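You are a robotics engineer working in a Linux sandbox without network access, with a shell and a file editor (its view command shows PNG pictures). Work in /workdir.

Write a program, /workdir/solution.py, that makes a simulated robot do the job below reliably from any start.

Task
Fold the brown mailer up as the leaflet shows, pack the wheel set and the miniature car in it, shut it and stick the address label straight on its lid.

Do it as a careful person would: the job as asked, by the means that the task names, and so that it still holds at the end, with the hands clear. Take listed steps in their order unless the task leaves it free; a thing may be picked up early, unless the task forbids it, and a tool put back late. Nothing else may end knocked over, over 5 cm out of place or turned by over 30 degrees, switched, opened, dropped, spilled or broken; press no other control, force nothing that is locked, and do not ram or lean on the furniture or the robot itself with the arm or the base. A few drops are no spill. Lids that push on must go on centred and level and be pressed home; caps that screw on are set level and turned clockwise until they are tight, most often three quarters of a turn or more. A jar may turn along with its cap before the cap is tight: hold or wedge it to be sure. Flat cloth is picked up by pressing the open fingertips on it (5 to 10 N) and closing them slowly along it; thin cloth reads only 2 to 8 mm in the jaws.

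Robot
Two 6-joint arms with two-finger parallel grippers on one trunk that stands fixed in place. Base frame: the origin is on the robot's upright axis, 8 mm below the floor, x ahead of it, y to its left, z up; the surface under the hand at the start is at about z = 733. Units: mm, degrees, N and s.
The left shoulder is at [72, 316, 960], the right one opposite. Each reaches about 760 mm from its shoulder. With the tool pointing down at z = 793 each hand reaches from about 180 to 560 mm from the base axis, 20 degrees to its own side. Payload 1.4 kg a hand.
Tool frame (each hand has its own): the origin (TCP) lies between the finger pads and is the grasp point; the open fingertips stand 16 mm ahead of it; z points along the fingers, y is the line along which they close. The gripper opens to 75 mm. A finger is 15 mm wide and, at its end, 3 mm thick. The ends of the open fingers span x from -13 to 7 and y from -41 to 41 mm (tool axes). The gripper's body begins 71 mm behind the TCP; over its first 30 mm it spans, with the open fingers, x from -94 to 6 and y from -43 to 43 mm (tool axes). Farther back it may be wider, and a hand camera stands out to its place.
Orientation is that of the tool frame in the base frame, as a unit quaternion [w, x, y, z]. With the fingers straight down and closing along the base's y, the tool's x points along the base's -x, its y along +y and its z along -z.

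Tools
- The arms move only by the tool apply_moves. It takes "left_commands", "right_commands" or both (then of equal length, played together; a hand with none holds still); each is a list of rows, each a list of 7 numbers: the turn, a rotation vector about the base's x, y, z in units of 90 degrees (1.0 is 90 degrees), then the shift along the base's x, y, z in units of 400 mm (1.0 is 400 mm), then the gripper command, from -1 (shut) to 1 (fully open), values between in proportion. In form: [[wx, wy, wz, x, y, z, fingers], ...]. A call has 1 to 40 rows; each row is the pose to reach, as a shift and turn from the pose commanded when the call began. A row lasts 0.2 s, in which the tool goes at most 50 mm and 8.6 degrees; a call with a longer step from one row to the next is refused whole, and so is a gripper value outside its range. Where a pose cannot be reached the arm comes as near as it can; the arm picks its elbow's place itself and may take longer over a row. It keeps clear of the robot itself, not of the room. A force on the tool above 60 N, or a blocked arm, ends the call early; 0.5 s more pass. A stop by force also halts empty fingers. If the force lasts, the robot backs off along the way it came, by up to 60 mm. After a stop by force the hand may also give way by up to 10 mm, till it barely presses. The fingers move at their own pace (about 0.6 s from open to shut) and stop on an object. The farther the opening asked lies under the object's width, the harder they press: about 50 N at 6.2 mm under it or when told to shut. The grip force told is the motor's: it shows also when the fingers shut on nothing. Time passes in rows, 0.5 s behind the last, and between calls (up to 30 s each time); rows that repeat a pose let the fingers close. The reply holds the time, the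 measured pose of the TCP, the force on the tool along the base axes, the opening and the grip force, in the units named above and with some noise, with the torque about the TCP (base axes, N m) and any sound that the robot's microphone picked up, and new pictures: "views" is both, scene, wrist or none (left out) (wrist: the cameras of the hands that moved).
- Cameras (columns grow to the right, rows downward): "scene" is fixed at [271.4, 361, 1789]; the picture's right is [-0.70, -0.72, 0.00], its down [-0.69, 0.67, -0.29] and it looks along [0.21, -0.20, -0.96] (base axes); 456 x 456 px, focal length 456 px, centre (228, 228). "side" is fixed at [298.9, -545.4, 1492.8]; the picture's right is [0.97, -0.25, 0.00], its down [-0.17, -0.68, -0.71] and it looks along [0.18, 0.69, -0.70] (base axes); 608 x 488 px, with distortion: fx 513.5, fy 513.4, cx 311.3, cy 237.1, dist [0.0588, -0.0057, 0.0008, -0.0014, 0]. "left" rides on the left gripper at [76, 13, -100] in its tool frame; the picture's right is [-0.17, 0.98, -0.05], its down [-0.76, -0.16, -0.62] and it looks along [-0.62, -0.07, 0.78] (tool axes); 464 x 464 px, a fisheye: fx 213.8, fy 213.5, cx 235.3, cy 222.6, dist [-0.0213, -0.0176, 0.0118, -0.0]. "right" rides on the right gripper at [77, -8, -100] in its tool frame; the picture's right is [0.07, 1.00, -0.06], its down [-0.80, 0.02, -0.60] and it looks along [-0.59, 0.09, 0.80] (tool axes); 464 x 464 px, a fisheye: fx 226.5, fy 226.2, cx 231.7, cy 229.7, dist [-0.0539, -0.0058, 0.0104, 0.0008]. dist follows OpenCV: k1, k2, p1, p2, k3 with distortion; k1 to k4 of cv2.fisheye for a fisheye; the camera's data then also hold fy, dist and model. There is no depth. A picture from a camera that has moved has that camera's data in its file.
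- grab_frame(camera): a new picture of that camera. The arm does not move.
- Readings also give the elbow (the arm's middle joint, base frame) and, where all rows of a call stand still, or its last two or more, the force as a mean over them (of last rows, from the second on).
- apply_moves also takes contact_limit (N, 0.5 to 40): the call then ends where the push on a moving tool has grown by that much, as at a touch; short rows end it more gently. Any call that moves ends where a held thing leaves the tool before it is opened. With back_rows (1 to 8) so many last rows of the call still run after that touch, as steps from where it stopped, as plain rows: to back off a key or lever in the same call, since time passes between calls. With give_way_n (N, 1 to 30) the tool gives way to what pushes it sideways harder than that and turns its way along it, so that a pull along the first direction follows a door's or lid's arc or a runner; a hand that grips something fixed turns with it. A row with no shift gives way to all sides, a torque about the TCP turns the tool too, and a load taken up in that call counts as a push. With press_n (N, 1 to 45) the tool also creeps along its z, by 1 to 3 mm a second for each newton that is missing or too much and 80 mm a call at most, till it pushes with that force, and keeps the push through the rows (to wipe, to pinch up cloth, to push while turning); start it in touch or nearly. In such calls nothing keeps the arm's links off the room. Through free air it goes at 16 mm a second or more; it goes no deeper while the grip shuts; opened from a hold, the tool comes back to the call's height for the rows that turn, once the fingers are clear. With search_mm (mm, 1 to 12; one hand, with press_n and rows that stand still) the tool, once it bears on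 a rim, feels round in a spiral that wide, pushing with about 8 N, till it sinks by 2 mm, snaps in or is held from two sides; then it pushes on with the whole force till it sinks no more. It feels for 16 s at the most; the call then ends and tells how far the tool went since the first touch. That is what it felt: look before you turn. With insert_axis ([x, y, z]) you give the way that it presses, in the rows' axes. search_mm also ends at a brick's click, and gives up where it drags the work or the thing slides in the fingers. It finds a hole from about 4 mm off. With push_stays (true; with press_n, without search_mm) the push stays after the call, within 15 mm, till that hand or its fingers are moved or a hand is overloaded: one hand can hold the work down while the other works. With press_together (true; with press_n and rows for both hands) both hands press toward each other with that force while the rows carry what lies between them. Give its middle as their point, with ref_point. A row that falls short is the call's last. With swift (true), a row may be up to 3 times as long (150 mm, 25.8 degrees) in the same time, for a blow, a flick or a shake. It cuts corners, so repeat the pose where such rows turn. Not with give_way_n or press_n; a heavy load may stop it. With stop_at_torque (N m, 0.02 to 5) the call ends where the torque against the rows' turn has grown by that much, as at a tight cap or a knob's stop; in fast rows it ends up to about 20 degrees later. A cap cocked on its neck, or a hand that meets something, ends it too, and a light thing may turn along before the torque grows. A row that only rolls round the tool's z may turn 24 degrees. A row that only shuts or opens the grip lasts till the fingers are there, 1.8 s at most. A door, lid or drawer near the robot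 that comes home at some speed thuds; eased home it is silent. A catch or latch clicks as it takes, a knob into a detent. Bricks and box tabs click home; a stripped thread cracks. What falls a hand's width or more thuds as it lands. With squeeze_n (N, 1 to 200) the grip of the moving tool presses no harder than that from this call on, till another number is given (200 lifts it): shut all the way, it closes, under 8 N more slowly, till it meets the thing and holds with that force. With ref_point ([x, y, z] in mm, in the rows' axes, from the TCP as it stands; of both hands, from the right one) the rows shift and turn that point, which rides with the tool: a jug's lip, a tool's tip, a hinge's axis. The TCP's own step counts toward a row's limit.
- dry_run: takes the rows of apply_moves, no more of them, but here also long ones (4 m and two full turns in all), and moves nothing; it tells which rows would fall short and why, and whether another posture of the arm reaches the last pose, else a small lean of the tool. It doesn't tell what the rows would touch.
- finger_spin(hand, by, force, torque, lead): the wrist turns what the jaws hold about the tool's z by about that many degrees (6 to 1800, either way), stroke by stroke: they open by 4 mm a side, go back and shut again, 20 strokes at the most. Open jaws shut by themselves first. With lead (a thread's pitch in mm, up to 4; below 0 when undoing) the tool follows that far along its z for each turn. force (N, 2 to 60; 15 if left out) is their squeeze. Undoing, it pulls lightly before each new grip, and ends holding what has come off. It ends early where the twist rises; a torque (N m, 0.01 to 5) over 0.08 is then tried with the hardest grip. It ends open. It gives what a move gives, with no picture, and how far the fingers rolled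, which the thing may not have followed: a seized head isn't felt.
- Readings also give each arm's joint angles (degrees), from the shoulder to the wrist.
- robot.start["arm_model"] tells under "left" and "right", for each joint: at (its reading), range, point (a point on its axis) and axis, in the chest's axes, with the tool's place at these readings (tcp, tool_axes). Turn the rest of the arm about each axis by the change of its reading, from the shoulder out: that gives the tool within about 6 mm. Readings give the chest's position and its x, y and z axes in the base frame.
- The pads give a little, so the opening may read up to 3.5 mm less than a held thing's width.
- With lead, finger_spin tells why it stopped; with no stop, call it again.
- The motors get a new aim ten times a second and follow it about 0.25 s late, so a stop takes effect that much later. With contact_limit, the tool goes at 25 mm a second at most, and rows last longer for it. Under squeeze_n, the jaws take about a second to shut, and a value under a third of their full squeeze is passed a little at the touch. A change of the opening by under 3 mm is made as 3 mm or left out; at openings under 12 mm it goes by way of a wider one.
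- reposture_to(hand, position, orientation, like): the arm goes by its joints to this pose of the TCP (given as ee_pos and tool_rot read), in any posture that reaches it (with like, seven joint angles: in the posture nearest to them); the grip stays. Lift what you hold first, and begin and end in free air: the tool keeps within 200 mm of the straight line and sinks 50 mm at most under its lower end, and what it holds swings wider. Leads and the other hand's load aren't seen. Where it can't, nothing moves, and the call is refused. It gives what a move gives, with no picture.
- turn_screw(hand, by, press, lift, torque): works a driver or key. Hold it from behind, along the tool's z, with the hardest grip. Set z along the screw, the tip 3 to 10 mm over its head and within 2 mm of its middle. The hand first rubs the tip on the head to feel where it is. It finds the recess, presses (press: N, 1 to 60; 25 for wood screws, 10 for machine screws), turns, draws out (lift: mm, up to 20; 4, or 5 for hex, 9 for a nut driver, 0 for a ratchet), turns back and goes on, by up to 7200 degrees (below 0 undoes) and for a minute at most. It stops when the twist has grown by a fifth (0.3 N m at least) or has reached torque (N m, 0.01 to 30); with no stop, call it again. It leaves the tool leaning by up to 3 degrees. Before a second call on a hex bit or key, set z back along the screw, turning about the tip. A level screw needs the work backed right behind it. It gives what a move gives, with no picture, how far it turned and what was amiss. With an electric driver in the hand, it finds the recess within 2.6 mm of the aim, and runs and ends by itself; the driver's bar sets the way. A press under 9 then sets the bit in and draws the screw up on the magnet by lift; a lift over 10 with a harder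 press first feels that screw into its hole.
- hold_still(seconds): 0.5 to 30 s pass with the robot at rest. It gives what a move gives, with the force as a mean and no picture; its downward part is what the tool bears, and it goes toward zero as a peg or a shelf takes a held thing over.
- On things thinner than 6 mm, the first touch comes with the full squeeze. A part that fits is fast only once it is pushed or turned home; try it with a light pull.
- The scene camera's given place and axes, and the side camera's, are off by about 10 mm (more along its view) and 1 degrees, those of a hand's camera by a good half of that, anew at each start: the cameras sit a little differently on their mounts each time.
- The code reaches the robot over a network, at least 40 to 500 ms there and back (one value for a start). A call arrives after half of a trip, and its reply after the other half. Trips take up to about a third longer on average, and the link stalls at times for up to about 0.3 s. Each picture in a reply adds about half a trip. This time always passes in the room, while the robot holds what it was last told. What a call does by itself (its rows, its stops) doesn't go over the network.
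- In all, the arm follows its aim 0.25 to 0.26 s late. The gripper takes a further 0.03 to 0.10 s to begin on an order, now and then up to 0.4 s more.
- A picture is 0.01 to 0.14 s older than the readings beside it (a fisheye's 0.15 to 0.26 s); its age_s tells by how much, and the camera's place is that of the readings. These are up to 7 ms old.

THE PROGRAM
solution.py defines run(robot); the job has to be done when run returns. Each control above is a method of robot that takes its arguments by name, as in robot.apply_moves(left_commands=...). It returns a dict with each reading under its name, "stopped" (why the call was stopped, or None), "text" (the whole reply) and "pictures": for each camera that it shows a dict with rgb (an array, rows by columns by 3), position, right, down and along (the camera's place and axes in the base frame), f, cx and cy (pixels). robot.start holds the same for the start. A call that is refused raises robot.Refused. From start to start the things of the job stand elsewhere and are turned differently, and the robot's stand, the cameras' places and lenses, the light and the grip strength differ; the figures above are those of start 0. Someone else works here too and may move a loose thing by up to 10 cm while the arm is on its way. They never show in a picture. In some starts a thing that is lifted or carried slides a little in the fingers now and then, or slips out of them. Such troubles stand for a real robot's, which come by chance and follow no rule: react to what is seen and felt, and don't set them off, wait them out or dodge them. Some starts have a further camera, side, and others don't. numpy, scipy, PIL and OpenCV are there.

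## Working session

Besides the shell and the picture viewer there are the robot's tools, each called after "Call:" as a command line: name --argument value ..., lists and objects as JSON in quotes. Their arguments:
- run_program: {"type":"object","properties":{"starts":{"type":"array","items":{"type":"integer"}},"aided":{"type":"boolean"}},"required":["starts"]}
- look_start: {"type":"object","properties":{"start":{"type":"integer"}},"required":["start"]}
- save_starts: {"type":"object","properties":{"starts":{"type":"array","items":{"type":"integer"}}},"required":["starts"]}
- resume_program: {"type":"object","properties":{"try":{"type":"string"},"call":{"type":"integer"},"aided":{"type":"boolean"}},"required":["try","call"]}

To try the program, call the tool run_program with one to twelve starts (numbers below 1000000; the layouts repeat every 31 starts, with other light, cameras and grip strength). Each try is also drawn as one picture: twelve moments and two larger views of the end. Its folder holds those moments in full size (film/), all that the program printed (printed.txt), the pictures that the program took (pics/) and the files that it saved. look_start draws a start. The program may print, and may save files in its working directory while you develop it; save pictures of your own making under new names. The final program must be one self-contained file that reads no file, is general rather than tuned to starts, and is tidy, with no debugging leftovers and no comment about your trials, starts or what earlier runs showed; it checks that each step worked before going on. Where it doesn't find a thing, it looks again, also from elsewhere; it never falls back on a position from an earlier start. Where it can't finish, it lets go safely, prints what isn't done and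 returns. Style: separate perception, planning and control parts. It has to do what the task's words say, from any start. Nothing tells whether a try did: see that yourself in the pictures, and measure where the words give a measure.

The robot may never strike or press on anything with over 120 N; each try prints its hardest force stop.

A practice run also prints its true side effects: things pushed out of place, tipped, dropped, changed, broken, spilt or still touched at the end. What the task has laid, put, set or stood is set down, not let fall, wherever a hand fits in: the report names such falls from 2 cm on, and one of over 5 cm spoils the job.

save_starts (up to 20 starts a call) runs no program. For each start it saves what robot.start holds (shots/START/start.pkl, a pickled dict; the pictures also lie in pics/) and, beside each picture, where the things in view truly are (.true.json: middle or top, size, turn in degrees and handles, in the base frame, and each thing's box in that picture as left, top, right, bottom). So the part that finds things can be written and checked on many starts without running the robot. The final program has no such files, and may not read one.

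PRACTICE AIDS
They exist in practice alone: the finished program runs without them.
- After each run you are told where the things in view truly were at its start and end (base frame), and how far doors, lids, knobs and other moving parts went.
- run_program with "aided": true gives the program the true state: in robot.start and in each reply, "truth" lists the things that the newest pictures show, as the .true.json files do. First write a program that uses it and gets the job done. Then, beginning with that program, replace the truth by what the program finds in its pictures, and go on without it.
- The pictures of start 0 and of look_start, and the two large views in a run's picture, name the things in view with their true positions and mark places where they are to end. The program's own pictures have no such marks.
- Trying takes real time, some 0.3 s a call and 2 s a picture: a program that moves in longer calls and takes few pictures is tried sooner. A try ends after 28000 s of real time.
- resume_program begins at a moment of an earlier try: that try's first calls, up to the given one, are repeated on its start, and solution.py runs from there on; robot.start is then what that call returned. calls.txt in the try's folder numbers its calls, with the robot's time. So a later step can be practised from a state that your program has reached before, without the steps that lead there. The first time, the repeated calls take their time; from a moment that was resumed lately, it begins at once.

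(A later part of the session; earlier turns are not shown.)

```bash
cd /workdir && sed -n 195,324p src/52_folds.py; cat src/50_paths.py; ls runs/127_start304/pics | tail -60 | tr '\n' ' '; cat tools/mont.py
```

```text
    over += [between((-34, 48), (3, 20), (1, -2)), between((-28, 38), (3, 18), (2, -3))]
    over += [astride_end_wall(hand, span, 3, lean) for span, lean in ((34, 30), (30, 20), (28, 10), (28, 0))]
    path = under + up + over if lying else [between((50, 90), (80, 22)), between((0, 98), (30, 30))] + over[2:]
    return [Move(hand, path[:1], FAST), Move(hand, path[1:], rest=2)]


def square_end_wall(hand):
    """The palm bends the top strip square; a slanting strip wedges on the ears."""
    apart = astride_end_wall(hand, 28, 3)
    return [Move(hand, [apart], rest=2, squeeze_n=FULL_SQUEEZE), Move(hand, [astride_end_wall(hand, 28, 26)], rest=DWELL),
            Move(hand, [apart], rest=1)]


def squeeze_end_wall(hand):
    return [Move(hand, [astride_end_wall(hand, force=3)], rest=5, snap=True, squeeze_n=10)]


def ease_end_wall(hand, up):
    """The tabs jam on the floor unless the fingers draw the inner wall up a little as they squeeze it."""
    return [Move(hand, [astride_end_wall(hand, up=up)], rest=3, squeeze_n=min(50, 8 + 4 * up))]


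def loosen_on_end_wall(hand):
    return [Move(hand, [astride_end_wall(hand, span, 3)], rest=3, snap=True, squeeze_n=FULL_SQUEEZE) for span in (12.5, 0)]


def press_end_wall(hand, force):
    """The palm presses the wall down, so that its tabs enter the floor; the fingers only guide it, and at last let it slide."""
    light, hard, free = astride_end_wall(hand, 0, 10), astride_end_wall(hand, 0, force), astride_end_wall(hand, 12.5, force)
    path = [light] * 3 + [light.toward(hard, 0.7)] * 4 + [hard] * 8 + [free] * 6 + [astride_end_wall(hand, 12.5, 10)]
    return [Move(hand, path, rest=2, brief=True)]


def leave_end_wall(hand):
    free = [pointing((u * END[hand], v, w), NEAR_SIDE, (0, -25)) for u, v, w in ((80, -10, 40), (85, -25, 95))]
    return [Move(hand, [astride_end_wall(hand, 40)], rest=2), Move(hand, free, BRISK)]


def flap_hinge(lid):
    return vec(0, HALF_DEPTH, HEIGHT) + (FLAP_HINGE - LID_HINGE) * vec(0, -sin(lid), cos(lid))


def on_flap(turned, lid, grip=0.0, out=0.0):
    """The left hand, from the end of the box, on the flap that is turned forward from upright."""
    return Step(Pose(flap_hinge(lid), turn(turned * X)) @ pointing((-35 - out, 0, 32 + 0.7 * out), X, (-55, 0)), grip)


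def crease_flap(lid, flap):
    """Leaves the lid upright. The flap is bent no more than needed, since its spring holds the lid shut."""
    bend = np.linspace((lid + flap, lid), (86, -38), 9)
    return [Move(LEFT, [on_flap(lid + flap, lid, 50, out=100)], FAST), Move(LEFT, [on_flap(lid + flap, lid, 50)], BRISK),
            Move(LEFT, [on_flap(lid + flap, lid)], rest=3), Move(LEFT, [on_flap(*angles) for angles in bend], BRISK, rest=DWELL),
            Move(LEFT, [on_flap(80, lid) for lid in (-20, -5, 8)], BRISK), Move(LEFT, [on_flap(78, -2), on_flap(78, -2, 50)], rest=2),
            Move(LEFT, [on_flap(78, -2, 50, out=110)], BRISK), Move(LEFT, [on_flap(5, 0, OPEN, out=130)], FAST)]


def raise_lid(start, flap):
    """Shut fingers lead the half open lid back by the edge of its flap."""
    def at(lid, ahead=0.0, up=0.0):
        edge = flap_hinge(lid) + (FLAP_EDGE - FLAP_HINGE) * vec(0, -sin(lid + flap), cos(lid + flap))
        return Step(pointing(edge + (-15, 3 - ahead, up - 24), X, (-10, -15)), 0)

    return [Move(LEFT, [at(start, 30, 70)], FAST), Move(LEFT, [at(start, 30)], BRISK),
            Move(LEFT, [at(lid) for lid in np.linspace(start, -30, 8)], rest=DWELL), Move(LEFT, [at(5, 30), at(5, 30, 50)])]


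def crease_wing(hand):
    """One finger sweeps the wing round to the lid, at first well ahead since the box gives way; then the other backs the lid."""
    end = END[hand]

    def at(angle, push=1.0, out=0.0, radius=41):
        u, v = WING_HINGE + radius * cos(angle) + 4 * sin(angle) + out, HALF_DEPTH - radius * sin(angle) + 4 * cos(angle)
        span = OPEN if angle < 90 else min(OPEN, np.interp(angle, [90, 110], [75, 56]) - v)
        force = push * (spring(110, angle, radius) + np.interp(angle, [0, 15, 60, 105], [0, 5, 5, 0]))
        return Step(pointing((end * u, v + span / 2, 123 + 0.6 * out), (-end, 0), (55 * end, 0)), span,
                    (-end * force * sin(angle), -force * max(cos(angle), 0), 0))

    return [Move(hand, [at(-20, out=60)], FAST), Move(hand, [at(-20)], BRISK), Move(hand, [at(angle) for angle in range(0, 91, 15)]),
            Move(hand, [at(angle) for angle in (*range(100, 161, 10), 165)], rest=DWELL),
            Move(hand, [at(angle, 0) for angle in range(150, 89, -15)]), Move(hand, [at(90, 0, out=90)], BRISK)]


def on_lid(lid):
    """A point on the outside of the lid, and its normal."""
    normal = vec(0, cos(lid), sin(lid))
    return flap_hinge(lid) + 45 * vec(0, sin(lid), -cos(lid)) + CARD / 2 * normal - 15 * X, normal


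def tuck_flap_in(start, flap_at_rest, bent=119):
    """Astride the flap's crease the left hand lowers the lid, bending the flap just as far as it takes to pass the front wall."""
    def astride(lid, flap, radius, slack=0.0, down=2.8, up=0.0):
        (behind, normal), along = on_lid(lid), vec(0, -sin(lid + flap), cos(lid + flap))
        on_the_flap = flap_hinge(lid) + radius * along - CARD / 2 * np.cross(X, along) - 15 * X
        leaning = turn(max(-12, bearing((behind - on_the_flap)[1:])) * X)
        span = min(OPEN, (behind - on_the_flap) @ normal / (leaning[:, 1] @ normal) + slack)
        return Step(Pose(on_the_flap + leaning[:, 1] * span / 2 + up * Z, leaning @ OVER_LID), span,
                    down * np.cross(normal, X) - np.interp(lid, [12, 22, 64], [0, 2.4, 4]) * normal)

    above, touching = (astride(start, np.clip(flap_at_rest, 50, 75), 42, 20, 0, up) for up in (30, 0))
    return [Move(LEFT, [Step(pointing((-170, -20, 230), X, (-30, 0)), OPEN), above], FAST),
            Move(LEFT, [touching, astride(start + 3, 85, 42, 18, 1.5), astride(8, 100, 42, 10, 2.3)]),
            Move(LEFT, [astride(*place) for place in ((18, 104, 42, 2), (27, bent - 3, 42), (36, bent, 42), (45, bent, 42),
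                                                      (55, bent + 3, 41), (64, bent + 1, 37), (72, 108, 27, 3, 2))], steered=4)]


def over_lid(lid, lean, force, span=OPEN):
    (point, normal), leaning = on_lid(lid), turn(lean * X)
    return Step(Pose(point - leaning[:, 1] * span / 2, leaning @ OVER_LID), span, -force * normal)


def press_lid():
    return [Move(LEFT, [over_lid(77, 9, 5, 54), over_lid(80, 2, 6, 62), over_lid(82, 3, 6.5)], rest=2),
            Move(LEFT, [over_lid(85, 5, 7), over_lid(90, 10, 8)], CREEP, rest=3), Move(LEFT, [over_lid(90, 10, 20)], rest=DWELL)]


def leave_lid():
    return [Move(LEFT, [over_lid(90, 10, 0), over_lid(80, 10, 0)], CREEP), Move(LEFT, [over_lid(80, 10, 0).pose.shifted(80 * Z)], BRISK)]


HOLD_FOR_LID = hold_down(RIGHT, (10, -20), NEAR_END, (0, -52), 35)
HOLD_FOR_BACK_WALL = hold_down(RIGHT, (-10, -46), NEAR_END, (0, -54), 25, height=12)
HOLD_FOR_FRONT_WALL = [Move(LEFT, [pointing((-50, v, w), NEAR_END, (-10, 0)) for v, w in ((130, 270), (-15, 265), (-15, 100))], FAST),
                       *hold_down(LEFT, (-50, 14), NEAR_END, (-12, -2), 45, height=50)]
HOLD_BY_FLAT_END = {hand: hold_down(hand, (131 * END[hand], -12), NEAR_SIDE, (0, -22), 30, grip=26, height=80) for hand in HANDS}
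HOLD_FOR_ROLLING = hold_down(RIGHT, (40, -15), NEAR_SIDE, (9, -24), 20, height=80)
HOLD_BY_RIGHT_RIM = hold_down(RIGHT, (83, -25), NEAR_SIDE, (64, 0), 17, level=HEIGHT - CARD)
LEAVE_RIGHT_RIM = [Move(RIGHT, [HOLD_BY_RIGHT_RIM[-1].steps[0].pose.shifted(shift) for shift in ((0, 0, 0), (10, 0, 14), (35, 0, 35))])]
HOLD_BY_LEFT_WALL = grip_end_wall(LEFT)
HOLD_BY_FRONT_WALL = {hand: grip_front_wall(hand) for hand in HANDS}
GRIP_FOR_TURNING = grip_front_wall(LEFT, u=30, w=32, lean=14, force=1)


# =====================================================================================================
# Planning: poses and paths of the fingertips
# =====================================================================================================

FAST, BRISK, SLOW, CREEP = 200.0, 100.0, 45.0, 20.0
FULL_SQUEEZE = 200


class Step:
    """A waypoint: pose of the fingertips, opening (None keeps it), and a force to exert with a point of the hand."""

    def __init__(self, pose, grip=None, push=(0, 0, 0), contact=(0, 0, 0)):
        self.pose, self.grip, self.push, self.contact = pose, grip, vec(*push), vec(*contact)

    def toward(self, other, share):
        return Step(self.pose.toward(other.pose, share), self.grip + share * (other.grip - self.grip),
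                    self.push + share * (other.push - self.push), self.contact + share * (other.contact - self.contact))

    def within(self, frame):
        return Step(frame @ self.pose, self.grip, frame.R @ self.push, self.contact)


class Move:
    """Steps or poses for one hand in one go, then `rest` rows at rest.

    With `snap` the new opening is asked for at once; with `firm` the push is raised where the fingers stay behind;
    after each of the first `steered` steps the aim is corrected by how far they are off their path.
    """

    def __init__(self, hand, steps, speed=SLOW, rest=0, snap=False, firm=False, steered=0, **options):
        self.hand, self.steps = hand, [step if isinstance(step, Step) else Step(step) for step in steps]
        self.firm, self.steered, self.options = firm, steered, dict(options, speed=speed, rest=rest, snap=snap)


def pointing(tip, camera, lean=(0, 0)):
    """Fingers down at a point, the camera on the given side, the hand leaning by so many degrees along x and y."""
    side = unit((camera[0], camera[1], 0))
    return Pose(tip, turn(np.cross(Z, (lean[0], lean[1], 0))) @ np.array([side, np.cross(side, Z), -Z]).T)


def viewing(arm, target, distance, camera, lean):
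    """A pose from which the camera sees the target past the fingers; a stretched arm is avoided, as its readings are less true."""
    def ease(pose):
        return min(arm.reserves(pose).min(), JOINT_RESERVE + 1), min(arm.true_joints(pose)[2], 2 * STRETCHED_ELBOW)

    homeward = unit((arm_foot(arm.hand) - target)[:2])
    poses = []
    for extra in sorted(range(-44, 50, 4), key=abs):
        pose = pointing(target, unit(camera[:2]) + max(extra, 0) / 80 * homeward, vec(*lean[:2]) + extra * homeward)
        back = distance + 1.5 * max(extra, 0)
        poses.append(Pose(pose @ (0.25 * back - 47, 0, -back), pose.R))
    return max(poses, key=ease)


def resting(hand, table_height):
    return pointing((230, 500 * SIDE[hand], table_height + 250), (-1, -0.5 * SIDE[hand]))


FIRST_VIEWS = ((0, 25, 0), (75, 15, 15), (60, -10, 35), (0, 10, 40), (-80, 5, 25), (-70, 35, 0), (-10, 10, -12))
WORKING_VIEWS = ((0, 0, 0), (80, 20, 15), (75, -15, 15), (70, 0, 48), (0, 0, 45), (10, 32, 40), (-90, 0, 25), (-80, 45, 0),
                 (0, 45, 0), (0, 20, -15))


def calibration_views(arm, blank, views, distance):
    """Views of the blank; each is given as the camera's turn inward and the lean toward the robot and outward."""
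    side, target = SIDE[arm.hand], blank.pose @ (0, 55, 0)
    axes = turn((bearing(target - arm_foot(arm.hand)) + 38 * side) * Z)
    return [viewing(arm, target, distance, axes @ (-cos(roll), -side * sin(roll), 0), axes @ (-back, side * out, 0))
            for roll, back, out in views]
507_left.json 507_left.png 507_right.json 507_right.png 529_left.json 529_left.png 529_right.json 529_right.png 530_left.json 530_left.png 530_right.json 530_right.png 545_left.json 545_left.png 545_right.json 545_right.png 546_left.json 546_left.png 546_right.json 546_right.png 568_left.json 568_left.png 568_right.json 568_right.png 569_left.json 569_left.png 569_right.json 569_right.png 583_left.json 583_left.png 583_right.json 583_right.png 584_left.json 584_left.png 584_right.json 584_right.png 606_left.json 606_left.png 606_right.json 606_right.png 607_left.json 607_left.png 607_right.json 607_right.png 622_left.json 622_left.png 622_right.json 622_right.png 623_left.json 623_left.png 623_right.json 623_right.png 644_left.json 644_left.png 644_right.json 644_right.png 645_left.json 645_left.png 645_right.json 645_right.png import sys, cv2, numpy as np
def mont(files, cols, scale=1.0, labels=None):
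    ims=[cv2.imread(f) if isinstance(f,str) else f for f in files]
    ims=[cv2.resize(i,None,fx=scale,fy=scale,interpolation=cv2.INTER_CUBIC if scale>1 else cv2.INTER_AREA) for i in ims]
    h=max(i.shape[0] for i in ims); w=max(i.shape[1] for i in ims)
    rows=(len(ims)+cols-1)//cols
    out=np.zeros((rows*h,cols*w,3),np.uint8)
    for k,i in enumerate(ims):
        r,c=divmod(k,cols); out[r*h:r*h+i.shape[0],c*w:c*w+i.shape[1]]=i
        if labels: cv2.putText(out,str(labels[k]),(c*w+4,r*h+16),0,0.55,(0,255,0),2)
    return out
if __name__=='__main__':
    o,cols,scale=sys.argv[1],int(sys.argv[2]),float(sys.argv[3])
    fs=sys.argv[4:]
    cv2.imwrite(o,mont(fs,cols,scale,[f.split('/')[-1][:-4] if not f.startswith('shots') else f.split('/')[1] for f in fs]))
```

```bash
cd /workdir && cat src/60_control.py; sed -n 290,342p src/70_job.py; sed -n 395,420p runs/127_start304/calls.txt | cut -c1-200
```

```text
# =====================================================================================================
# Control
# =====================================================================================================

ROW_TIME, MAX_ROWS, ROW_LIMITS = 0.2, 40, vec(49, 8.2)


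class Hand:
    """One arm: what it was told and what it reads. Poses are those of the point between the fingertips."""

    def __init__(self, name, reply):
        self.name = name
        self.errors = ArmErrors(name)
        self.heading, self.torque = np.zeros(6), np.zeros(6)
        self.read(reply)
        self.halt(Step(self.reading, min(self.width, OPEN)))
        self.in_doubt = False

    def read(self, reply):
        w, x, y, z = reply[self.name + '_tool_rot']
        self.reading = Pose(reply[self.name + '_ee_pos'], Rotation.from_quat([x, y, z, w]).as_matrix())
        self.q = arm_joints(self.name, self.reading.p, self.reading.R)
        self.width, self.squeeze = reply[self.name + '_grip_width'], reply[self.name + '_grasp_force']
        self.force = np.array(reply[self.name + '_contact_force'])

    def halt(self, command):
        """A path has ended early, at this command; the next one begins where the fingers are."""
        self.command, self.step, self.torque, self.in_doubt = command.pose, command, np.zeros(6), True
        self.recalibrate(self.errors)

    def recalibrate(self, errors):
        self.errors = errors
        self.step = Step(self.tip, self.step.grip)
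        self.aimed_q = self.errors.true_joints(self.aim)

    @property
    def aim(self):
        return self.step.pose

    @property
    def loaded_q(self):
        return self.q - JOINT_GIVE * self.torque

    @property
    def tip(self):
        return self.errors.true_tcp(self.loaded_q, self.heading) @ Pose(TCP_TO_TIP)

    def halfway(self, start, goal):
        """The middle of a wide turn, on the side on which the wrist can make it."""
        step = start.toward(goal, 0.5)
        q = sum(self.errors.true_joints(self.errors.within_reach(end.pose)) for end in (start, goal)) / 2
        return Step(Pose(step.pose.p, arm_chain(self.name, q)[0].R), step.grip)

    def command_for(self, step, brief=False):
        """The TCP pose to ask for: each joint is led by its friction and by the torque that the push needs.

        The push is eased where the motors would be overtaxed or the pose that is asked for would lie in the robot's body.
        """
        q = self.errors.true_joints(self.errors.within_reach(step.pose))
        self.heading, self.aimed_q = np.clip(self.heading + (q - self.aimed_q) / 0.4, -1, 1), q
        torque = push_torques(self.name, q, step.pose @ step.contact, step.push)
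        q = q - self.errors.joint_errors(gravity_torques(self.name, q), self.heading) + JOINT_FRICTION * self.heading
        for share in np.linspace(1, 0, 21) / max(np.max(np.abs(torque) / (BRIEF_STRENGTH if brief else LASTING_STRENGTH)), 1):
            self.step, self.torque = step, share * torque
            self.command = arm_chain(self.name, q + self.torque * (JOINT_GIVE + 1 / JOINT_STIFFNESS))[0]
            bearable = brief or np.linalg.norm(self.command.p - step.pose @ -TCP_TO_TIP) < LASTING_LEAD
            if not torque.any() or (bearable and reserves(self.name, self.command.p, self.command.R)[-1] > 0.6):
                break
        return Step(self.command, step.grip)


class Arms:
    """Plays fingertip paths on one or both arms."""

    def __init__(self, robot):
        self.robot, self.sounds = robot, ''
        self.hands = {name: Hand(name, robot.start) for name in HANDS}

    def __getitem__(self, name):
        return self.hands[name]

    def move(self, paths, speed=BRISK, rest=0, snap=False, brief=False, **options):
        """paths: for each hand a list of steps or poses; the lists are played in step."""
        for name in paths if snap else ():
            last = self[name].step
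            self[name].step = Step(last.pose, paths[name][0].grip, last.push, last.contact)
        origin = {name: Step(hand.command, hand.step.grip) for name, hand in self.hands.items()}
        try:
            goals = [{name: self[name].command_for(steps[name], brief) for name in paths} for steps in self.sample(paths, speed, rest)]
            return self.follow(origin, goals, **options)
        except (self.robot.Refused, Mishap) as error:
            for name, hand in self.hands.items():
                hand.halt(origin[name])
            raise Mishap(str(error))

    def push_through(self, name, steps):
        """Creases differ in stiffness, so the push is matched to how far the fingers stay behind or run ahead."""
        extra = 0.0
        for step in steps:
            for _ in range(3):
                if 'short by' in self.move({name: [Step(step.pose, step.grip, step.push + extra * unit(step.push))]}, SLOW)['text']:
                    break
                lag = (step.pose.p - self[name].tip.p) @ unit(step.push)
                extra = np.clip(extra + 0.2 * lag, -1, 9)
                if lag < 5:
                    break

    def steer_through(self, name, steps, checked):
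        lead = np.zeros(3)
        for stretch in [[step] for step in steps[:checked]] + [steps[checked:]]:
            self.move({name: [Step(step.pose.shifted(lead), step.grip, step.push) for step in stretch]}, BRISK)
            lead = np.clip(lead + 0.8 * (stretch[-1].pose.p - self[name].tip.p), -15, 15)

    def follow(self, origin, goals, views=None, carrying=False, **options):
        """Plays commands call by call and keeps `origin` at the last one that the robot took.

        The path goes on after a row that falls a little short, and after card has slipped through the fingers.
        """
        setbacks = 0
        while goals:
            goals = self.within_limits(origin, goals)
            pictures = {'views': views} if views and len(goals) <= MAX_ROWS else {}
            reply = self.robot.apply_moves(**self.rows(origin, goals[:MAX_ROWS]), **options, **pictures)
            self.take(reply)
            stopped, short = reply['stopped'], re.search(r'(\w+) hand out of reach.*short by ([\d.]+)', reply['text'])
            early = re.search(r'row (\d+)', stopped or short[0]) if stopped or short else None
            done = min(int(early[1]) if early else MAX_ROWS, len(goals))
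            before = ([dict(origin)] + goals)[done - 1]
            origin.update(goals[done - 1])
            goals = [{**origin, **goal} for goal in goals[done - 1:]] if stopped else goals[done:]
            setbacks += bool(early)
            if stopped:
                origin.update({name: Step(self[name].reading, step.grip) for name, step in origin.items()})
                if carrying or 'left the tool' not in stopped or setbacks > 12:
                    raise Mishap(stopped)
            elif short:
                name, missing = short[1], float(short[2])
                origin[name] = origin[name].toward(before[name], missing / max(origin[name].pose.gap(before[name].pose)[0], missing, 1))
                self[name].in_doubt = True
                if missing > 20 or setbacks > 12:
                    raise Mishap(short[0])
        return reply

    def can_reach(self, name, pose):
        """Whether a hand gets there past the robot's body and the other arm."""
        hand = copy(self[name])
        origin = {name: Step(hand.command, hand.step.grip)}
        with suppress(self.robot.Refused, Mishap):
            return 'short by' not in self.robot.dry_run(**self.rows(origin, [{name: hand.command_for(Step(pose, 0))}]))['text']
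        return False

    @staticmethod
    def within_limits(origin, goals):
        rows = [origin]
        for goal in goals:
            last = rows[-1]
            count = 1 + int(max(max(np.divide(last[name].pose.gap(goal[name].pose), ROW_LIMITS)) for name in goal))
            rows += [{name: last[name].toward(goal[name], k / count) for name in goal} for k in range(1, count + 1)]
        return rows[1:]

    def sample(self, paths, speed, rest):
        now = {name: self[name].step for name in paths}
        rows = []
        for index in range(max(map(len, paths.values()))):
            goal = dict(now)
            for name, path in paths.items():
                if index < len(path):
                    step = path[index] if isinstance(path[index], Step) else Step(path[index])
                    goal[name] = Step(step.pose, now[name].grip if step.grip is None else step.grip, step.push, step.contact)
            if max(now[name].pose.gap(goal[name].pose)[1] for name in paths) > 100:
                halfway = {name: self[name].halfway(now[name], goal[name]) for name in paths}
                rows += self.stretch(now, halfway, speed)
                now = halfway
            rows += self.stretch(now, goal, speed)
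            now = goal
        return rows + rows[-1:] * rest

    @staticmethod
    def stretch(start, goal, speed):
        limits = (speed * ROW_TIME, min(7.0, speed * ROW_TIME * 0.6), 5.0)
        sizes = [(*start[name].pose.gap(goal[name].pose), np.linalg.norm(goal[name].push - start[name].push)) for name in goal]
        count = max(1, int(np.ceil(np.divide(sizes, limits).max() - 1e-6)))
        return [{name: start[name].toward(goal[name], k / count) for name in goal} for k in range(1, count + 1)]

    @staticmethod
    def rows(origin, commands):
        def row(start, step):
            return np.r_[turn_vector(step.pose.R @ start.R.T) / 90, (step.pose.p - start.p) / 400,
                         np.clip(2 * step.grip / OPEN - 1, -1, 1)].tolist()

        return {name + '_commands': [row(origin[name].pose, steps[name]) for steps in commands] for name in commands[0]}

    def take(self, reply):
        self.sounds += ''.join(re.findall('heard.*', reply['text']))
        for hand in self.hands.values():
            hand.read(reply)
            hand.in_doubt |= bool(reply['stopped'])

    def settle(self, name):
        """After a stop the commanded pose is known only roughly; in free air it can be set anew."""
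        hand = self[name]
        if hand.in_doubt:
            x, y, z, w = Rotation.from_matrix(hand.command.R).as_quat()
            with suppress(self.robot.Refused):
                reply = self.robot.reposture_to(hand=name, position=hand.command.p.tolist(), orientation=[w, x, y, z])
                hand.in_doubt = False
                self.take(reply)
            passed, goal = path[:np.argmin([hand.tip.gap(pose)[0] for pose in path])], grasp.pose
            aloft = Pose((*hand.tip.p[:2], self.table_height + 100), hand.tip.R)
            self.play(lower_good([aloft, *passed[::-1], goal.shifted(20 * Z)], goal), Pose())
        for _ in self.tries('a good clings to the fingers', 4):
            self.play(leave_good(goal, hand.width), Pose())
            if hand.width < 10:
                return self.let_go(LEFT)
            self.play(lower_good([goal.shifted(20 * Z)], goal), Pose())

    def swept(self, route=()):
        """Where on the table the mailer or a hand will pass, or a good would be out of reach behind the lid."""
        hulls = [self.stations[name] @ load.hull[load.hull[:, 2] < 35] for name, load in self.loads.items()]
        hulls += [pose @ (scale * FLAT_OUTLINE) for pose in route for scale in (1, 0.4)]
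        hulls += [pose @ FLAT_OUTLINE[np.abs(FLAT_OUTLINE[:, 1]) < 60] for pose in self.quarter_turn]
        return cKDTree(np.vstack(hulls + [behind_the_lid(self.stations['packing'])])[:, :2])

    def parked(self, name, swept, grasp=None):
        return plan_parking(self.arms[LEFT].errors, self.goods[name], self.others(name), swept, self.table, grasp)

    def park(self, name, grasp, swept):
        parked = self.parked(name, swept, grasp)
        with self.guarded():
            self.carry(grasp, [pose.shifted(28 * Z) for pose in (grasp.pose, parked.pose @ grasp.hold)], parked.pose @ grasp.hold)
            self.goods[name] = parked

    def clear_the_way(self, route):
        """Sets aside the goods that lie in the way, if there is a better place for them."""
        def room(good):
            return swept.query(good.footprint()[:, :2])[0].min()

        swept = self.swept(route)
        for _ in range(4):
            blocking = [name for name, good in self.goods.items() if room(good) < min(14, room(self.parked(name, swept)) - 8)]
            if not blocking:
                return
            name = min(blocking, key=lambda name: np.linalg.norm(self.goods[name].pose.p - arm_foot(LEFT)))
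            self.retire(RIGHT)
            self.park(name, self.pick_up(name), swept)
            self.locate_good(name)

    def is_at(self, station, lenience):
        """Whether the mailer stands about as well as at a station."""
        load, goal = self.loads[station], self.stations[station]
        goal.p[2] = self.table_height
        return (np.all(self.mailer.pose.gap(goal) < vec(15, 4) * lenience)
                or load.cost(self.mailer.pose, self.table) < load.cost(goal, self.table) + 2 * lenience)

    def slide_blank(self):
        lenience = 1.0
        for _ in self.tries('the flat mailer could not be slid into place', 12):
            if self.is_at('long walls', lenience):
                break
            lenience += 0.5 * self.is_at('long walls', 3)
395 1048.5 s apply_moves
396 1050.1 s apply_moves
397 1054.1 s apply_moves
398 1061.5 s apply_moves
399 1063.8 s apply_moves
400 1065.7 s apply_moves
401 1067.6 s apply_moves
402 1070.6 s apply_moves
403 1075.4 s apply_moves
404 1078.3 s apply_moves
405 1082.5 s apply_moves
406 1084.4 s apply_moves
407 1088.2 s apply_moves
408 1090.1 s apply_moves
409 1092.0 s apply_moves
410 1092.9 s apply_moves
411 1097.7 s apply_moves
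412 1099.4 s apply_moves
413 1102.3 s apply_moves
414 1106.7 s apply_moves
415 1108.6 s apply_moves
416 1110.2 s apply_moves
417 1112.5 s apply_moves
418 1113.7 s apply_moves
419 1115.6 s apply_moves
420 1120.2 s apply_moves
```

```bash
cd /workdir && ls runs/127_start304/pics | grep png | tail -56 | tr '\n' ' '; echo; ls runs/127_start305/pics | grep png | tail -56 | tr '\n' ' '; echo; ls runs/127_start301/pics | grep png | tr '\n' ' '; nproc; free -g
```

```text
400_left.png 401_left.png 404_left.png 404_right.png 405_left.png 405_right.png 424_left.png 424_right.png 425_left.png 425_right.png 440_left.png 440_right.png 442_left.png 442_right.png 457_left.png 457_right.png 458_left.png 458_right.png 469_left.png 469_right.png 491_left.png 491_right.png 492_left.png 492_right.png 506_left.png 506_right.png 507_left.png 507_right.png 529_left.png 529_right.png 530_left.png 530_right.png 545_left.png 545_right.png 546_left.png 546_right.png 568_left.png 568_right.png 569_left.png 569_right.png 583_left.png 583_right.png 584_left.png 584_right.png 606_left.png 606_right.png 607_left.png 607_right.png 622_left.png 622_right.png 623_left.png 623_right.png 644_left.png 644_right.png 645_left.png 645_right.png 
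421_left.png 421_right.png 440_left.png 440_right.png 441_left.png 441_right.png 457_left.png 457_right.png 458_left.png 458_right.png 473_left.png 473_right.png 474_left.png 474_right.png 485_left.png 485_right.png 507_left.png 507_right.png 508_left.png 508_right.png 522_left.png 522_right.png 523_left.png 523_right.png 545_left.png 545_right.png 546_left.png 546_right.png 561_left.png 561_right.png 562_left.png 562_right.png 572_left.png 572_right.png 594_left.png 594_right.png 595_left.png 595_right.png 609_left.png 609_right.png 610_left.png 610_right.png 632_left.png 632_right.png 633_left.png 633_right.png 648_left.png 648_right.png 649_left.png 649_right.png 659_left.png 659_right.png 680_left.png 680_right.png 682_left.png 682_right.png 
000_left.png 000_right.png 000_scene.png 000_side.png 002_right.png 005_right.png 006_right.png 008_right.png 009_right.png 011_right.png 012_right.png 014_right.png 017_left.png 018_left.png 020_left.png 021_left.png 023_left.png 024_left.png 026_left.png 027_left.png 029_right.png 032_left.png 053_left.png 055_left.png 075_left.png 076_left.png 076_right.png 082_left.png 082_right.png 083_left.png 083_right.png 087_left.png 087_right.png 088_left.png 088_right.png 093_left.png 093_right.png 097_left.png 097_right.png 098_left.png 098_right.png 103_left.png 103_right.png 107_left.png 107_right.png 108_left.png 108_right.png 113_left.png 113_right.png 117_left.png 117_right.png 118_left.png 118_right.png 123_left.png 123_right.png 126_left.png 126_right.png 127_left.png 127_right.png 132_left.png 132_right.png 135_left.png 135_right.png 137_left.png 137_right.png 141_left.png 141_right.png 145_left.png 145_right.png 146_left.png 146_right.png 151_left.png 151_right.png 154_left.png 154_right.png 155_left.png 155_right.png 160_left.png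 160_right.png 163_left.png 163_right.png 165_left.png 165_right.png 169_left.png 169_right.png 173_left.png 173_right.png 174_left.png 174_right.png 179_left.png 179_right.png 182_left.png 182_right.png 183_left.png 183_right.png 188_left.png 188_right.png 191_left.png 191_right.png 2
               total        used        free      shared  buff/cache   available
Mem:               3           0           3           0           0           3
Swap:              0           0           0
```

View /workdir/runs/127_start301/film.png

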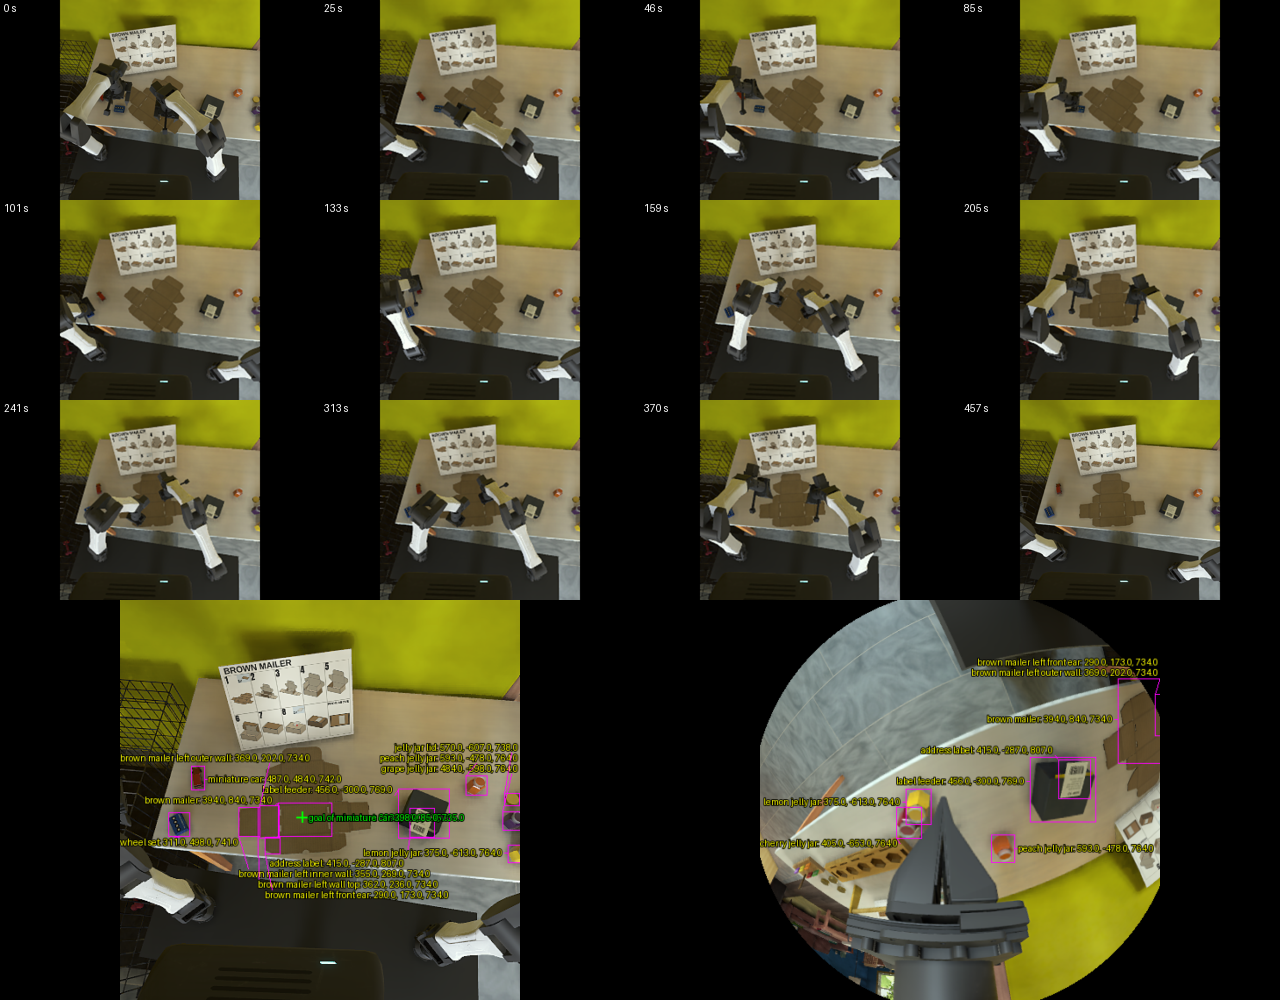

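```bash
cd /workdir && P=runs/127_start301/pics; python3 tools/mont.py v/a.png 3 0.95 $P/093_left.png $P/093_right.png $P/097_right.png $P/103_left.png $P/103_right.png $P/113_right.png; P=runs/127_start304/pics; python3 tools/mont.py v/b.png 4 0.75 $P/458_left.png $P/458_right.png $P/491_left.png $P/492_right.png runs/127_start305/pics/{474_left,474_right,507_left,508_right}.png; cat src/56_stations.py
```

```text
# =====================================================================================================
# Planning: where on the table each part of the work is done, and how the flat blank gets there
# =====================================================================================================

FLAT_OUTLINE = np.vstack(Mailer(Pose()).rims())
WALLS_UP = {'front': 90, 'back': 90}
BALANCE_POINT = vec(0, 55, 0)


class Workload:
    """What a series of moves asks of the mailer's place: reach, free room, and table under it."""

    LANES = vec(-100, -20, 60, 140, 220)

    def __init__(self, moves, shapes, x, y, yaw):
        self.usual = level_pose(x, y, USUAL_TABLE_HEIGHT, yaw)
        self.tcps = [{hand: self.poses(hand, moves, level_pose(x, lane, USUAL_TABLE_HEIGHT, yaw)) for hand in HANDS} for lane in self.LANES]
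        steps = [step for move in moves for step in move.steps]
        hull = np.vstack([step.pose @ np.vstack([gripper_hull(step.grip or 0), CAMERA_HULL]) for step in steps]
                         + [rim for angles in shapes for rim in Mailer(Pose(), angles).rims()])
        self.hull = 10 * np.unique(np.round(hull / 10), axis=0)
        self.feet = np.array([step.pose @ (0, side * (step.grip or 0) / 2, 0) for step in steps for side in (-1, 1)
                              if step.pose.p[2] < 10 and step.push[2] < -1] + [(u, v, 0) for u in (-70, 70) for v in (-50, 50)])

    @staticmethod
    def poses(hand, moves, place):
        """Where the TCP will be, and where it has to be sent for the soft arm to give each push."""
        def led(step):
            q = arm_joints(hand, step.pose @ -TCP_TO_TIP, step.pose.R)
            torques = push_torques(hand, q, step.pose @ step.contact, step.push)
            return place.inverse() @ arm_chain(hand, q + torques * (JOINT_GIVE + 1 / JOINT_STIFFNESS))[0]

        steps = [step for move in moves if move.hand == hand and move.options['speed'] < FAST for step in move.steps]
        tcps = [step.pose @ Pose(-TCP_TO_TIP) for step in steps] + [led(step.within(place)) for step in steps if step.push.any()]
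        return np.array([tcp.p for tcp in tcps]), np.array([tcp.R for tcp in tcps])

    def cost(self, pose, table):
        tcps = self.tcps[np.argmin(np.abs(self.LANES - pose.p[1]))]
        left = np.vstack([reserves(hand, pose @ p, pose.R @ R) for hand, (p, R) in tcps.items()])
        short = np.maximum(7 - left.min(axis=1), 0)
        distance, angle = self.usual.gap(pose)
        lacks = (21 - table.clearance(pose @ self.hull).min(), 20 - table.margin(pose @ self.feet).min(), 8 - 3 * left[:, -1].min())
        return 0.3 * short.max() + 3 * short.mean() + toll(lacks) + (distance / 80) ** 2 + (angle / 12) ** 2


def toll(lacks):
    return sum(np.maximum(lack / 5, 0) ** 2 for lack in lacks)


def workloads(pinch):
    rolled = {hand: dict.fromkeys(held_by_tabs(hand), 90) for hand in HANDS}

    def ears(hand):
        return GRIP_FOR_TURNING + HOLD_BY_FLAT_END[OTHER[hand]] + prise(hand, 'inner') + fold_ear(hand, 'back') + fold_ear(hand, 'front')

    def end_wall(hand):
        return roll_end_wall(hand, True) + square_end_wall(hand) + press_end_wall(hand, 44)

    walls = (prise(LEFT, 'flap') + prise(RIGHT, 'front') + HOLD_FOR_LID + take_flap() + swing_lid() + set_back_wall(1)
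             + HOLD_FOR_FRONT_WALL + set_front_wall(1) + GRIP_FOR_TURNING)
    packing = [packing_pose(u, Grasp(Block(Pose(), (75, 50, 20)), 0, PACKING_LEAN)) for u in PACKING_PLACES.values()]
    packing = ([Move(LEFT, packing)] + crease_flap(0, 0)
               + [move for hand in HANDS for move in HOLD_BY_FRONT_WALL[hand] + crease_wing(hand)])
    label = [Move(move.hand, [step.within(LABEL_PLACE) for step in move.steps]) for move in pinch.lay() + PIN_LABEL + pinch.leave()[:2]]
    box = {**rolled[LEFT], **rolled[RIGHT]}
    return {'long walls': Workload(walls, [{}], 400, 0, CROSSWISE),
            'right ears': Workload(ears(RIGHT), [WALLS_UP], 420, 20, FACING),
            LEFT: Workload(ears(LEFT) + draw_walls_in(LEFT) + HOLD_FOR_ROLLING + end_wall(LEFT), [WALLS_UP], 420, 0, FACING),
            RIGHT: Workload(HOLD_BY_LEFT_WALL + end_wall(RIGHT), [rolled[LEFT]], 420, 20, FACING),
            'packing': Workload(packing, [box], 420, 20, FACING),
            'closing': Workload(GRIP_FOR_TURNING + HOLD_BY_RIGHT_RIM + tuck_flap_in(0, 65) + press_lid() + label, [box], 440, 20, FACING)}


def plan_stations(loads, table):
    """A pose of the mailer for each workload; one that follows another keeps its pose unless a shift pays."""
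    places = list(product(range(380, 511, 10), range(-120, 221, 20), range(-20, 31, 10)))
    poses = {name: [level_pose(x, y, table.pose.p[2], load.usual.yaw + skew) for x, y, skew in places] for name, load in loads.items()}
    costs = {name: np.array([load.cost(pose, table) for pose in poses[name]]) for name, load in loads.items()}
    first, *later = loads
    groupings = [np.split(np.array(later, object), 1 + np.flatnonzero(shifts)) for shifts in product((0, 1), repeat=len(later) - 1)]
    best = min(groupings, key=lambda groups: sum(3 + sum(costs[name] for name in group).min() for group in groups))
    return {name: poses[name][np.argmin(sum(costs[member] for member in group))] for group in [[first]] + best for name in group}


class Cage:
    """Two facing nooks of the flat blank; with a fingertip in each, it has to follow the hands."""

    def __init__(self, left, right, risk):
        self.nooks, self.risk = {LEFT: left, RIGHT: right}, risk

    @staticmethod
    def stance(hand, tips):
        """For fingertips at these places: the way to the shoulder, the camera's side, and the lean toward the shoulder.

        The hand leans no more than its reach asks for, since a fingertip that is pushed ahead digs into the table.
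        """
        homeward = (arm_foot(hand) - tips) * (1, 1, 0)
        return unit(homeward), SIDE[hand] * np.cross(unit(homeward), Z), np.interp(np.linalg.norm(homeward, axis=-1), [450, 650], [-10, 40])

    def step(self, hand, blank, w, gap=1.0, down=0.0):
        """The fingertip's edge stays level where the hand leans, or it would ride up onto the card."""
        nook = self.nooks[hand]
        homeward, outward, lean = self.stance(hand, blank @ nook)
        axes = pointing(Z, outward, lean * homeward).R
        tip = nook + np.sign(nook) * (gap + np.abs(blank.R.T @ axes) @ (7, 2.4, 0)) + w * Z
        return Step(Pose(blank @ tip, axes), 0, -down * Z)

    def tolls(self, placed, table):
        """By how much the hands lack reach, room or table under them, for each pose of the blank."""
        lacks, arms = [], []
        for hand, nook in self.nooks.items():
            tips = placed(nook + 12 * np.sign(nook))
            homeward, _, lean = self.stance(hand, tips)
            reach = np.linalg.norm((tips - arm_foot(hand))[..., :2], axis=-1)
            lacks += [(reach - 560) / 20, reach - 640, 240 - reach, 245 - tips[..., 0], 24 - table.margin(tips), 35 - table.clearance(tips)]
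            lacks += [15 - table.clearance(tips + (1.2 * lean[..., None] + side) * homeward) for side in (-66, 66)]
            arms.append([tips + share * (arm_foot(hand) - tips) * (1, 1, 0) for share in (0, 0.2, 0.4)])
        lacks.append((235 - np.min([np.linalg.norm(left - right, axis=-1) for left, right in product(*arms)], axis=0)) / 2)
        return self.risk + toll(lacks)


def cages():
    ear_and_wall, ear_and_wing, wing_and_flap = vec(135, HALF_DEPTH, 0), vec(102, 115, 0), vec(WING_HINGE, 210, 0)
    return [Cage(*(nook * (end, 1, 1), ear_and_wall * (-end, -1, 1))[::order], risk)
            for nook, risk in ((ear_and_wall, 0), (wing_and_flap, 1), (ear_and_wing, 1)) for end in (-1, 1) for order in (1, -1)]


def plan_strokes(start, goal, table):
    """Cages, each with a stretch of poses, that slide the flat blank to its goal past the feeder and without tipping it."""
    new_grip, all_cages = 12.0, cages()
    dx, dy, turned = np.meshgrid(np.arange(-200, 241, 20), np.arange(-320, 341, 20), np.arange(0, 360, 6), indexing='ij')
    x, y, yaw = goal.p[0] + dx, goal.p[1] + dy, goal.yaw + turned

    def placed(point):
        spots = x + 1j * y + np.exp(1j * np.radians(yaw)) * complex(*point[:2])
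        return np.stack([spots.real, spots.imag, np.full(x.shape, start.p[2])], axis=-1)

    room = np.min([table.clearance(placed(point)) for point in FLAT_OUTLINE if np.hypot(*point[:2]) > 110], axis=0)
    tolls = 1 + np.hypot(dx, dy) / 300 + toll([20 - room, 60 - table.margin(placed(BALANCE_POINT))])
    tolls = np.array([tolls + cage.tolls(placed, table) for cage in all_cages])
    there = (dx == 0) & (dy == 0) & (turned == 0)
    to_go = np.where(there, tolls, np.inf)
    for _ in range(90):
        to_go = np.minimum(to_go, tolls + minimum_filter(np.minimum(to_go, to_go.min(axis=0) + tolls + new_grip), (1, 3, 3, 3),
                                                         mode=3 * ['nearest'] + ['wrap']))
    cell = np.unravel_index(np.argmin(np.hypot(x - start.p[0], y - start.p[1]) + np.abs(wrap(yaw - start.yaw))), x.shape)
    strokes, pose = [], start
    while not there[cell]:
        cage, poses = np.argmin([costs[cell] for costs in to_go]), [pose]
        onward = np.minimum(to_go[cage], to_go.min(axis=0) + tolls[cage] + new_grip)
        while onward[cell] == to_go[cage][cell] and not there[cell]:
            near = np.ravel_multi_index(np.add(cell, list(product((0, -1, 1), repeat=3))).T, x.shape, ('clip', 'clip', 'wrap'))
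            cell = np.unravel_index(near[np.argmin(onward.flat[near])], x.shape)
            pose = level_pose(x[cell], y[cell], start.p[2], yaw[cell])
            poses.append(pose)
        strokes.append((all_cages[cage], poses))
    return strokes


def plan_turn(mailer, goal, table):
    """Poses that lead the box to a goal, by a detour if that keeps its flaps off the feeder and the leaflet."""
    outline = np.vstack(Mailer(Pose(), mailer.angles).rims())

    def route(bulge, turned):
        via = Pose(mailer.pose.toward(goal, 0.5).p + bulge, mailer.pose.toward(goal, turned).R)
        return [start.toward(end, share) for start, end in ((mailer.pose, via), (via, goal)) for share in np.arange(1, 9) / 8]

    def cost(bulge, turned):
        lacks = [(30 - table.clearance(pose @ outline).min(), 70 - table.margin(pose.p), 370 - pose.p[0]) for pose in route(bulge, turned)]
        return toll(np.ravel(lacks)) + np.linalg.norm(bulge) / 20 + 4 * abs(turned - 0.5)

    detours = [(vec(x, y, 0), turned) for x in range(-60, 41, 20) for y in range(-90, 151, 30) for turned in (0.25, 0.5, 0.75, 1)]
    return route(*min(detours, key=lambda detour: cost(*detour)))


def behind_the_lid(box):
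    """Places that the left arm can't get to past the upright lid."""
    lid = box @ np.linspace((-205, HALF_DEPTH, 0), (125, HALF_DEPTH, 0), 30)
    return np.vstack([lid + share * (lid - arm_foot(LEFT)) * (1, 1, 0) for share in np.linspace(0, 1, 35)])


def plan_parking(arm, good, others, swept, table, grasp=None):
    """The nearest free place where a good can be set down and taken up again, with its length toward the left shoulder."""
    spots = level_grid(level_pose(450, 300, table.pose.p[2], 0), 250, 450, 10).reshape(-1, 3)
    homeward = (arm_foot(LEFT) - spots) * (1, 1, 0)
    reach, along = np.linalg.norm(homeward, axis=1), unit(homeward)
    outline = spots + [x * along + y * np.cross(Z, along) for x, y in list(product((-1, 0, 1), repeat=2)) * good.size[:2] / 2]
    room = np.min([*swept.query(outline[..., :2])[0] - 20, *table.margin(outline) - 15, table.clearance(spots) - 70, 610 - reach, reach - 290]
                  + [other.distance(spots) - 80 for other in others], axis=0)
    order = np.argsort(0.03 * np.linalg.norm(spots - good.pose.p, axis=1) - np.minimum(room, 15))
    places = (level_pose(*spots[index], bearing(along[index])) for index in order)
    holds = [option.hold for option in (grasp, Grasp(good, 0, PACKING_LEAN)) if option]
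    return Block(next(place for place in places if min(arm.reserves(place @ hold).min() for hold in holds) > JOINT_RESERVE + 2), good.size)
```

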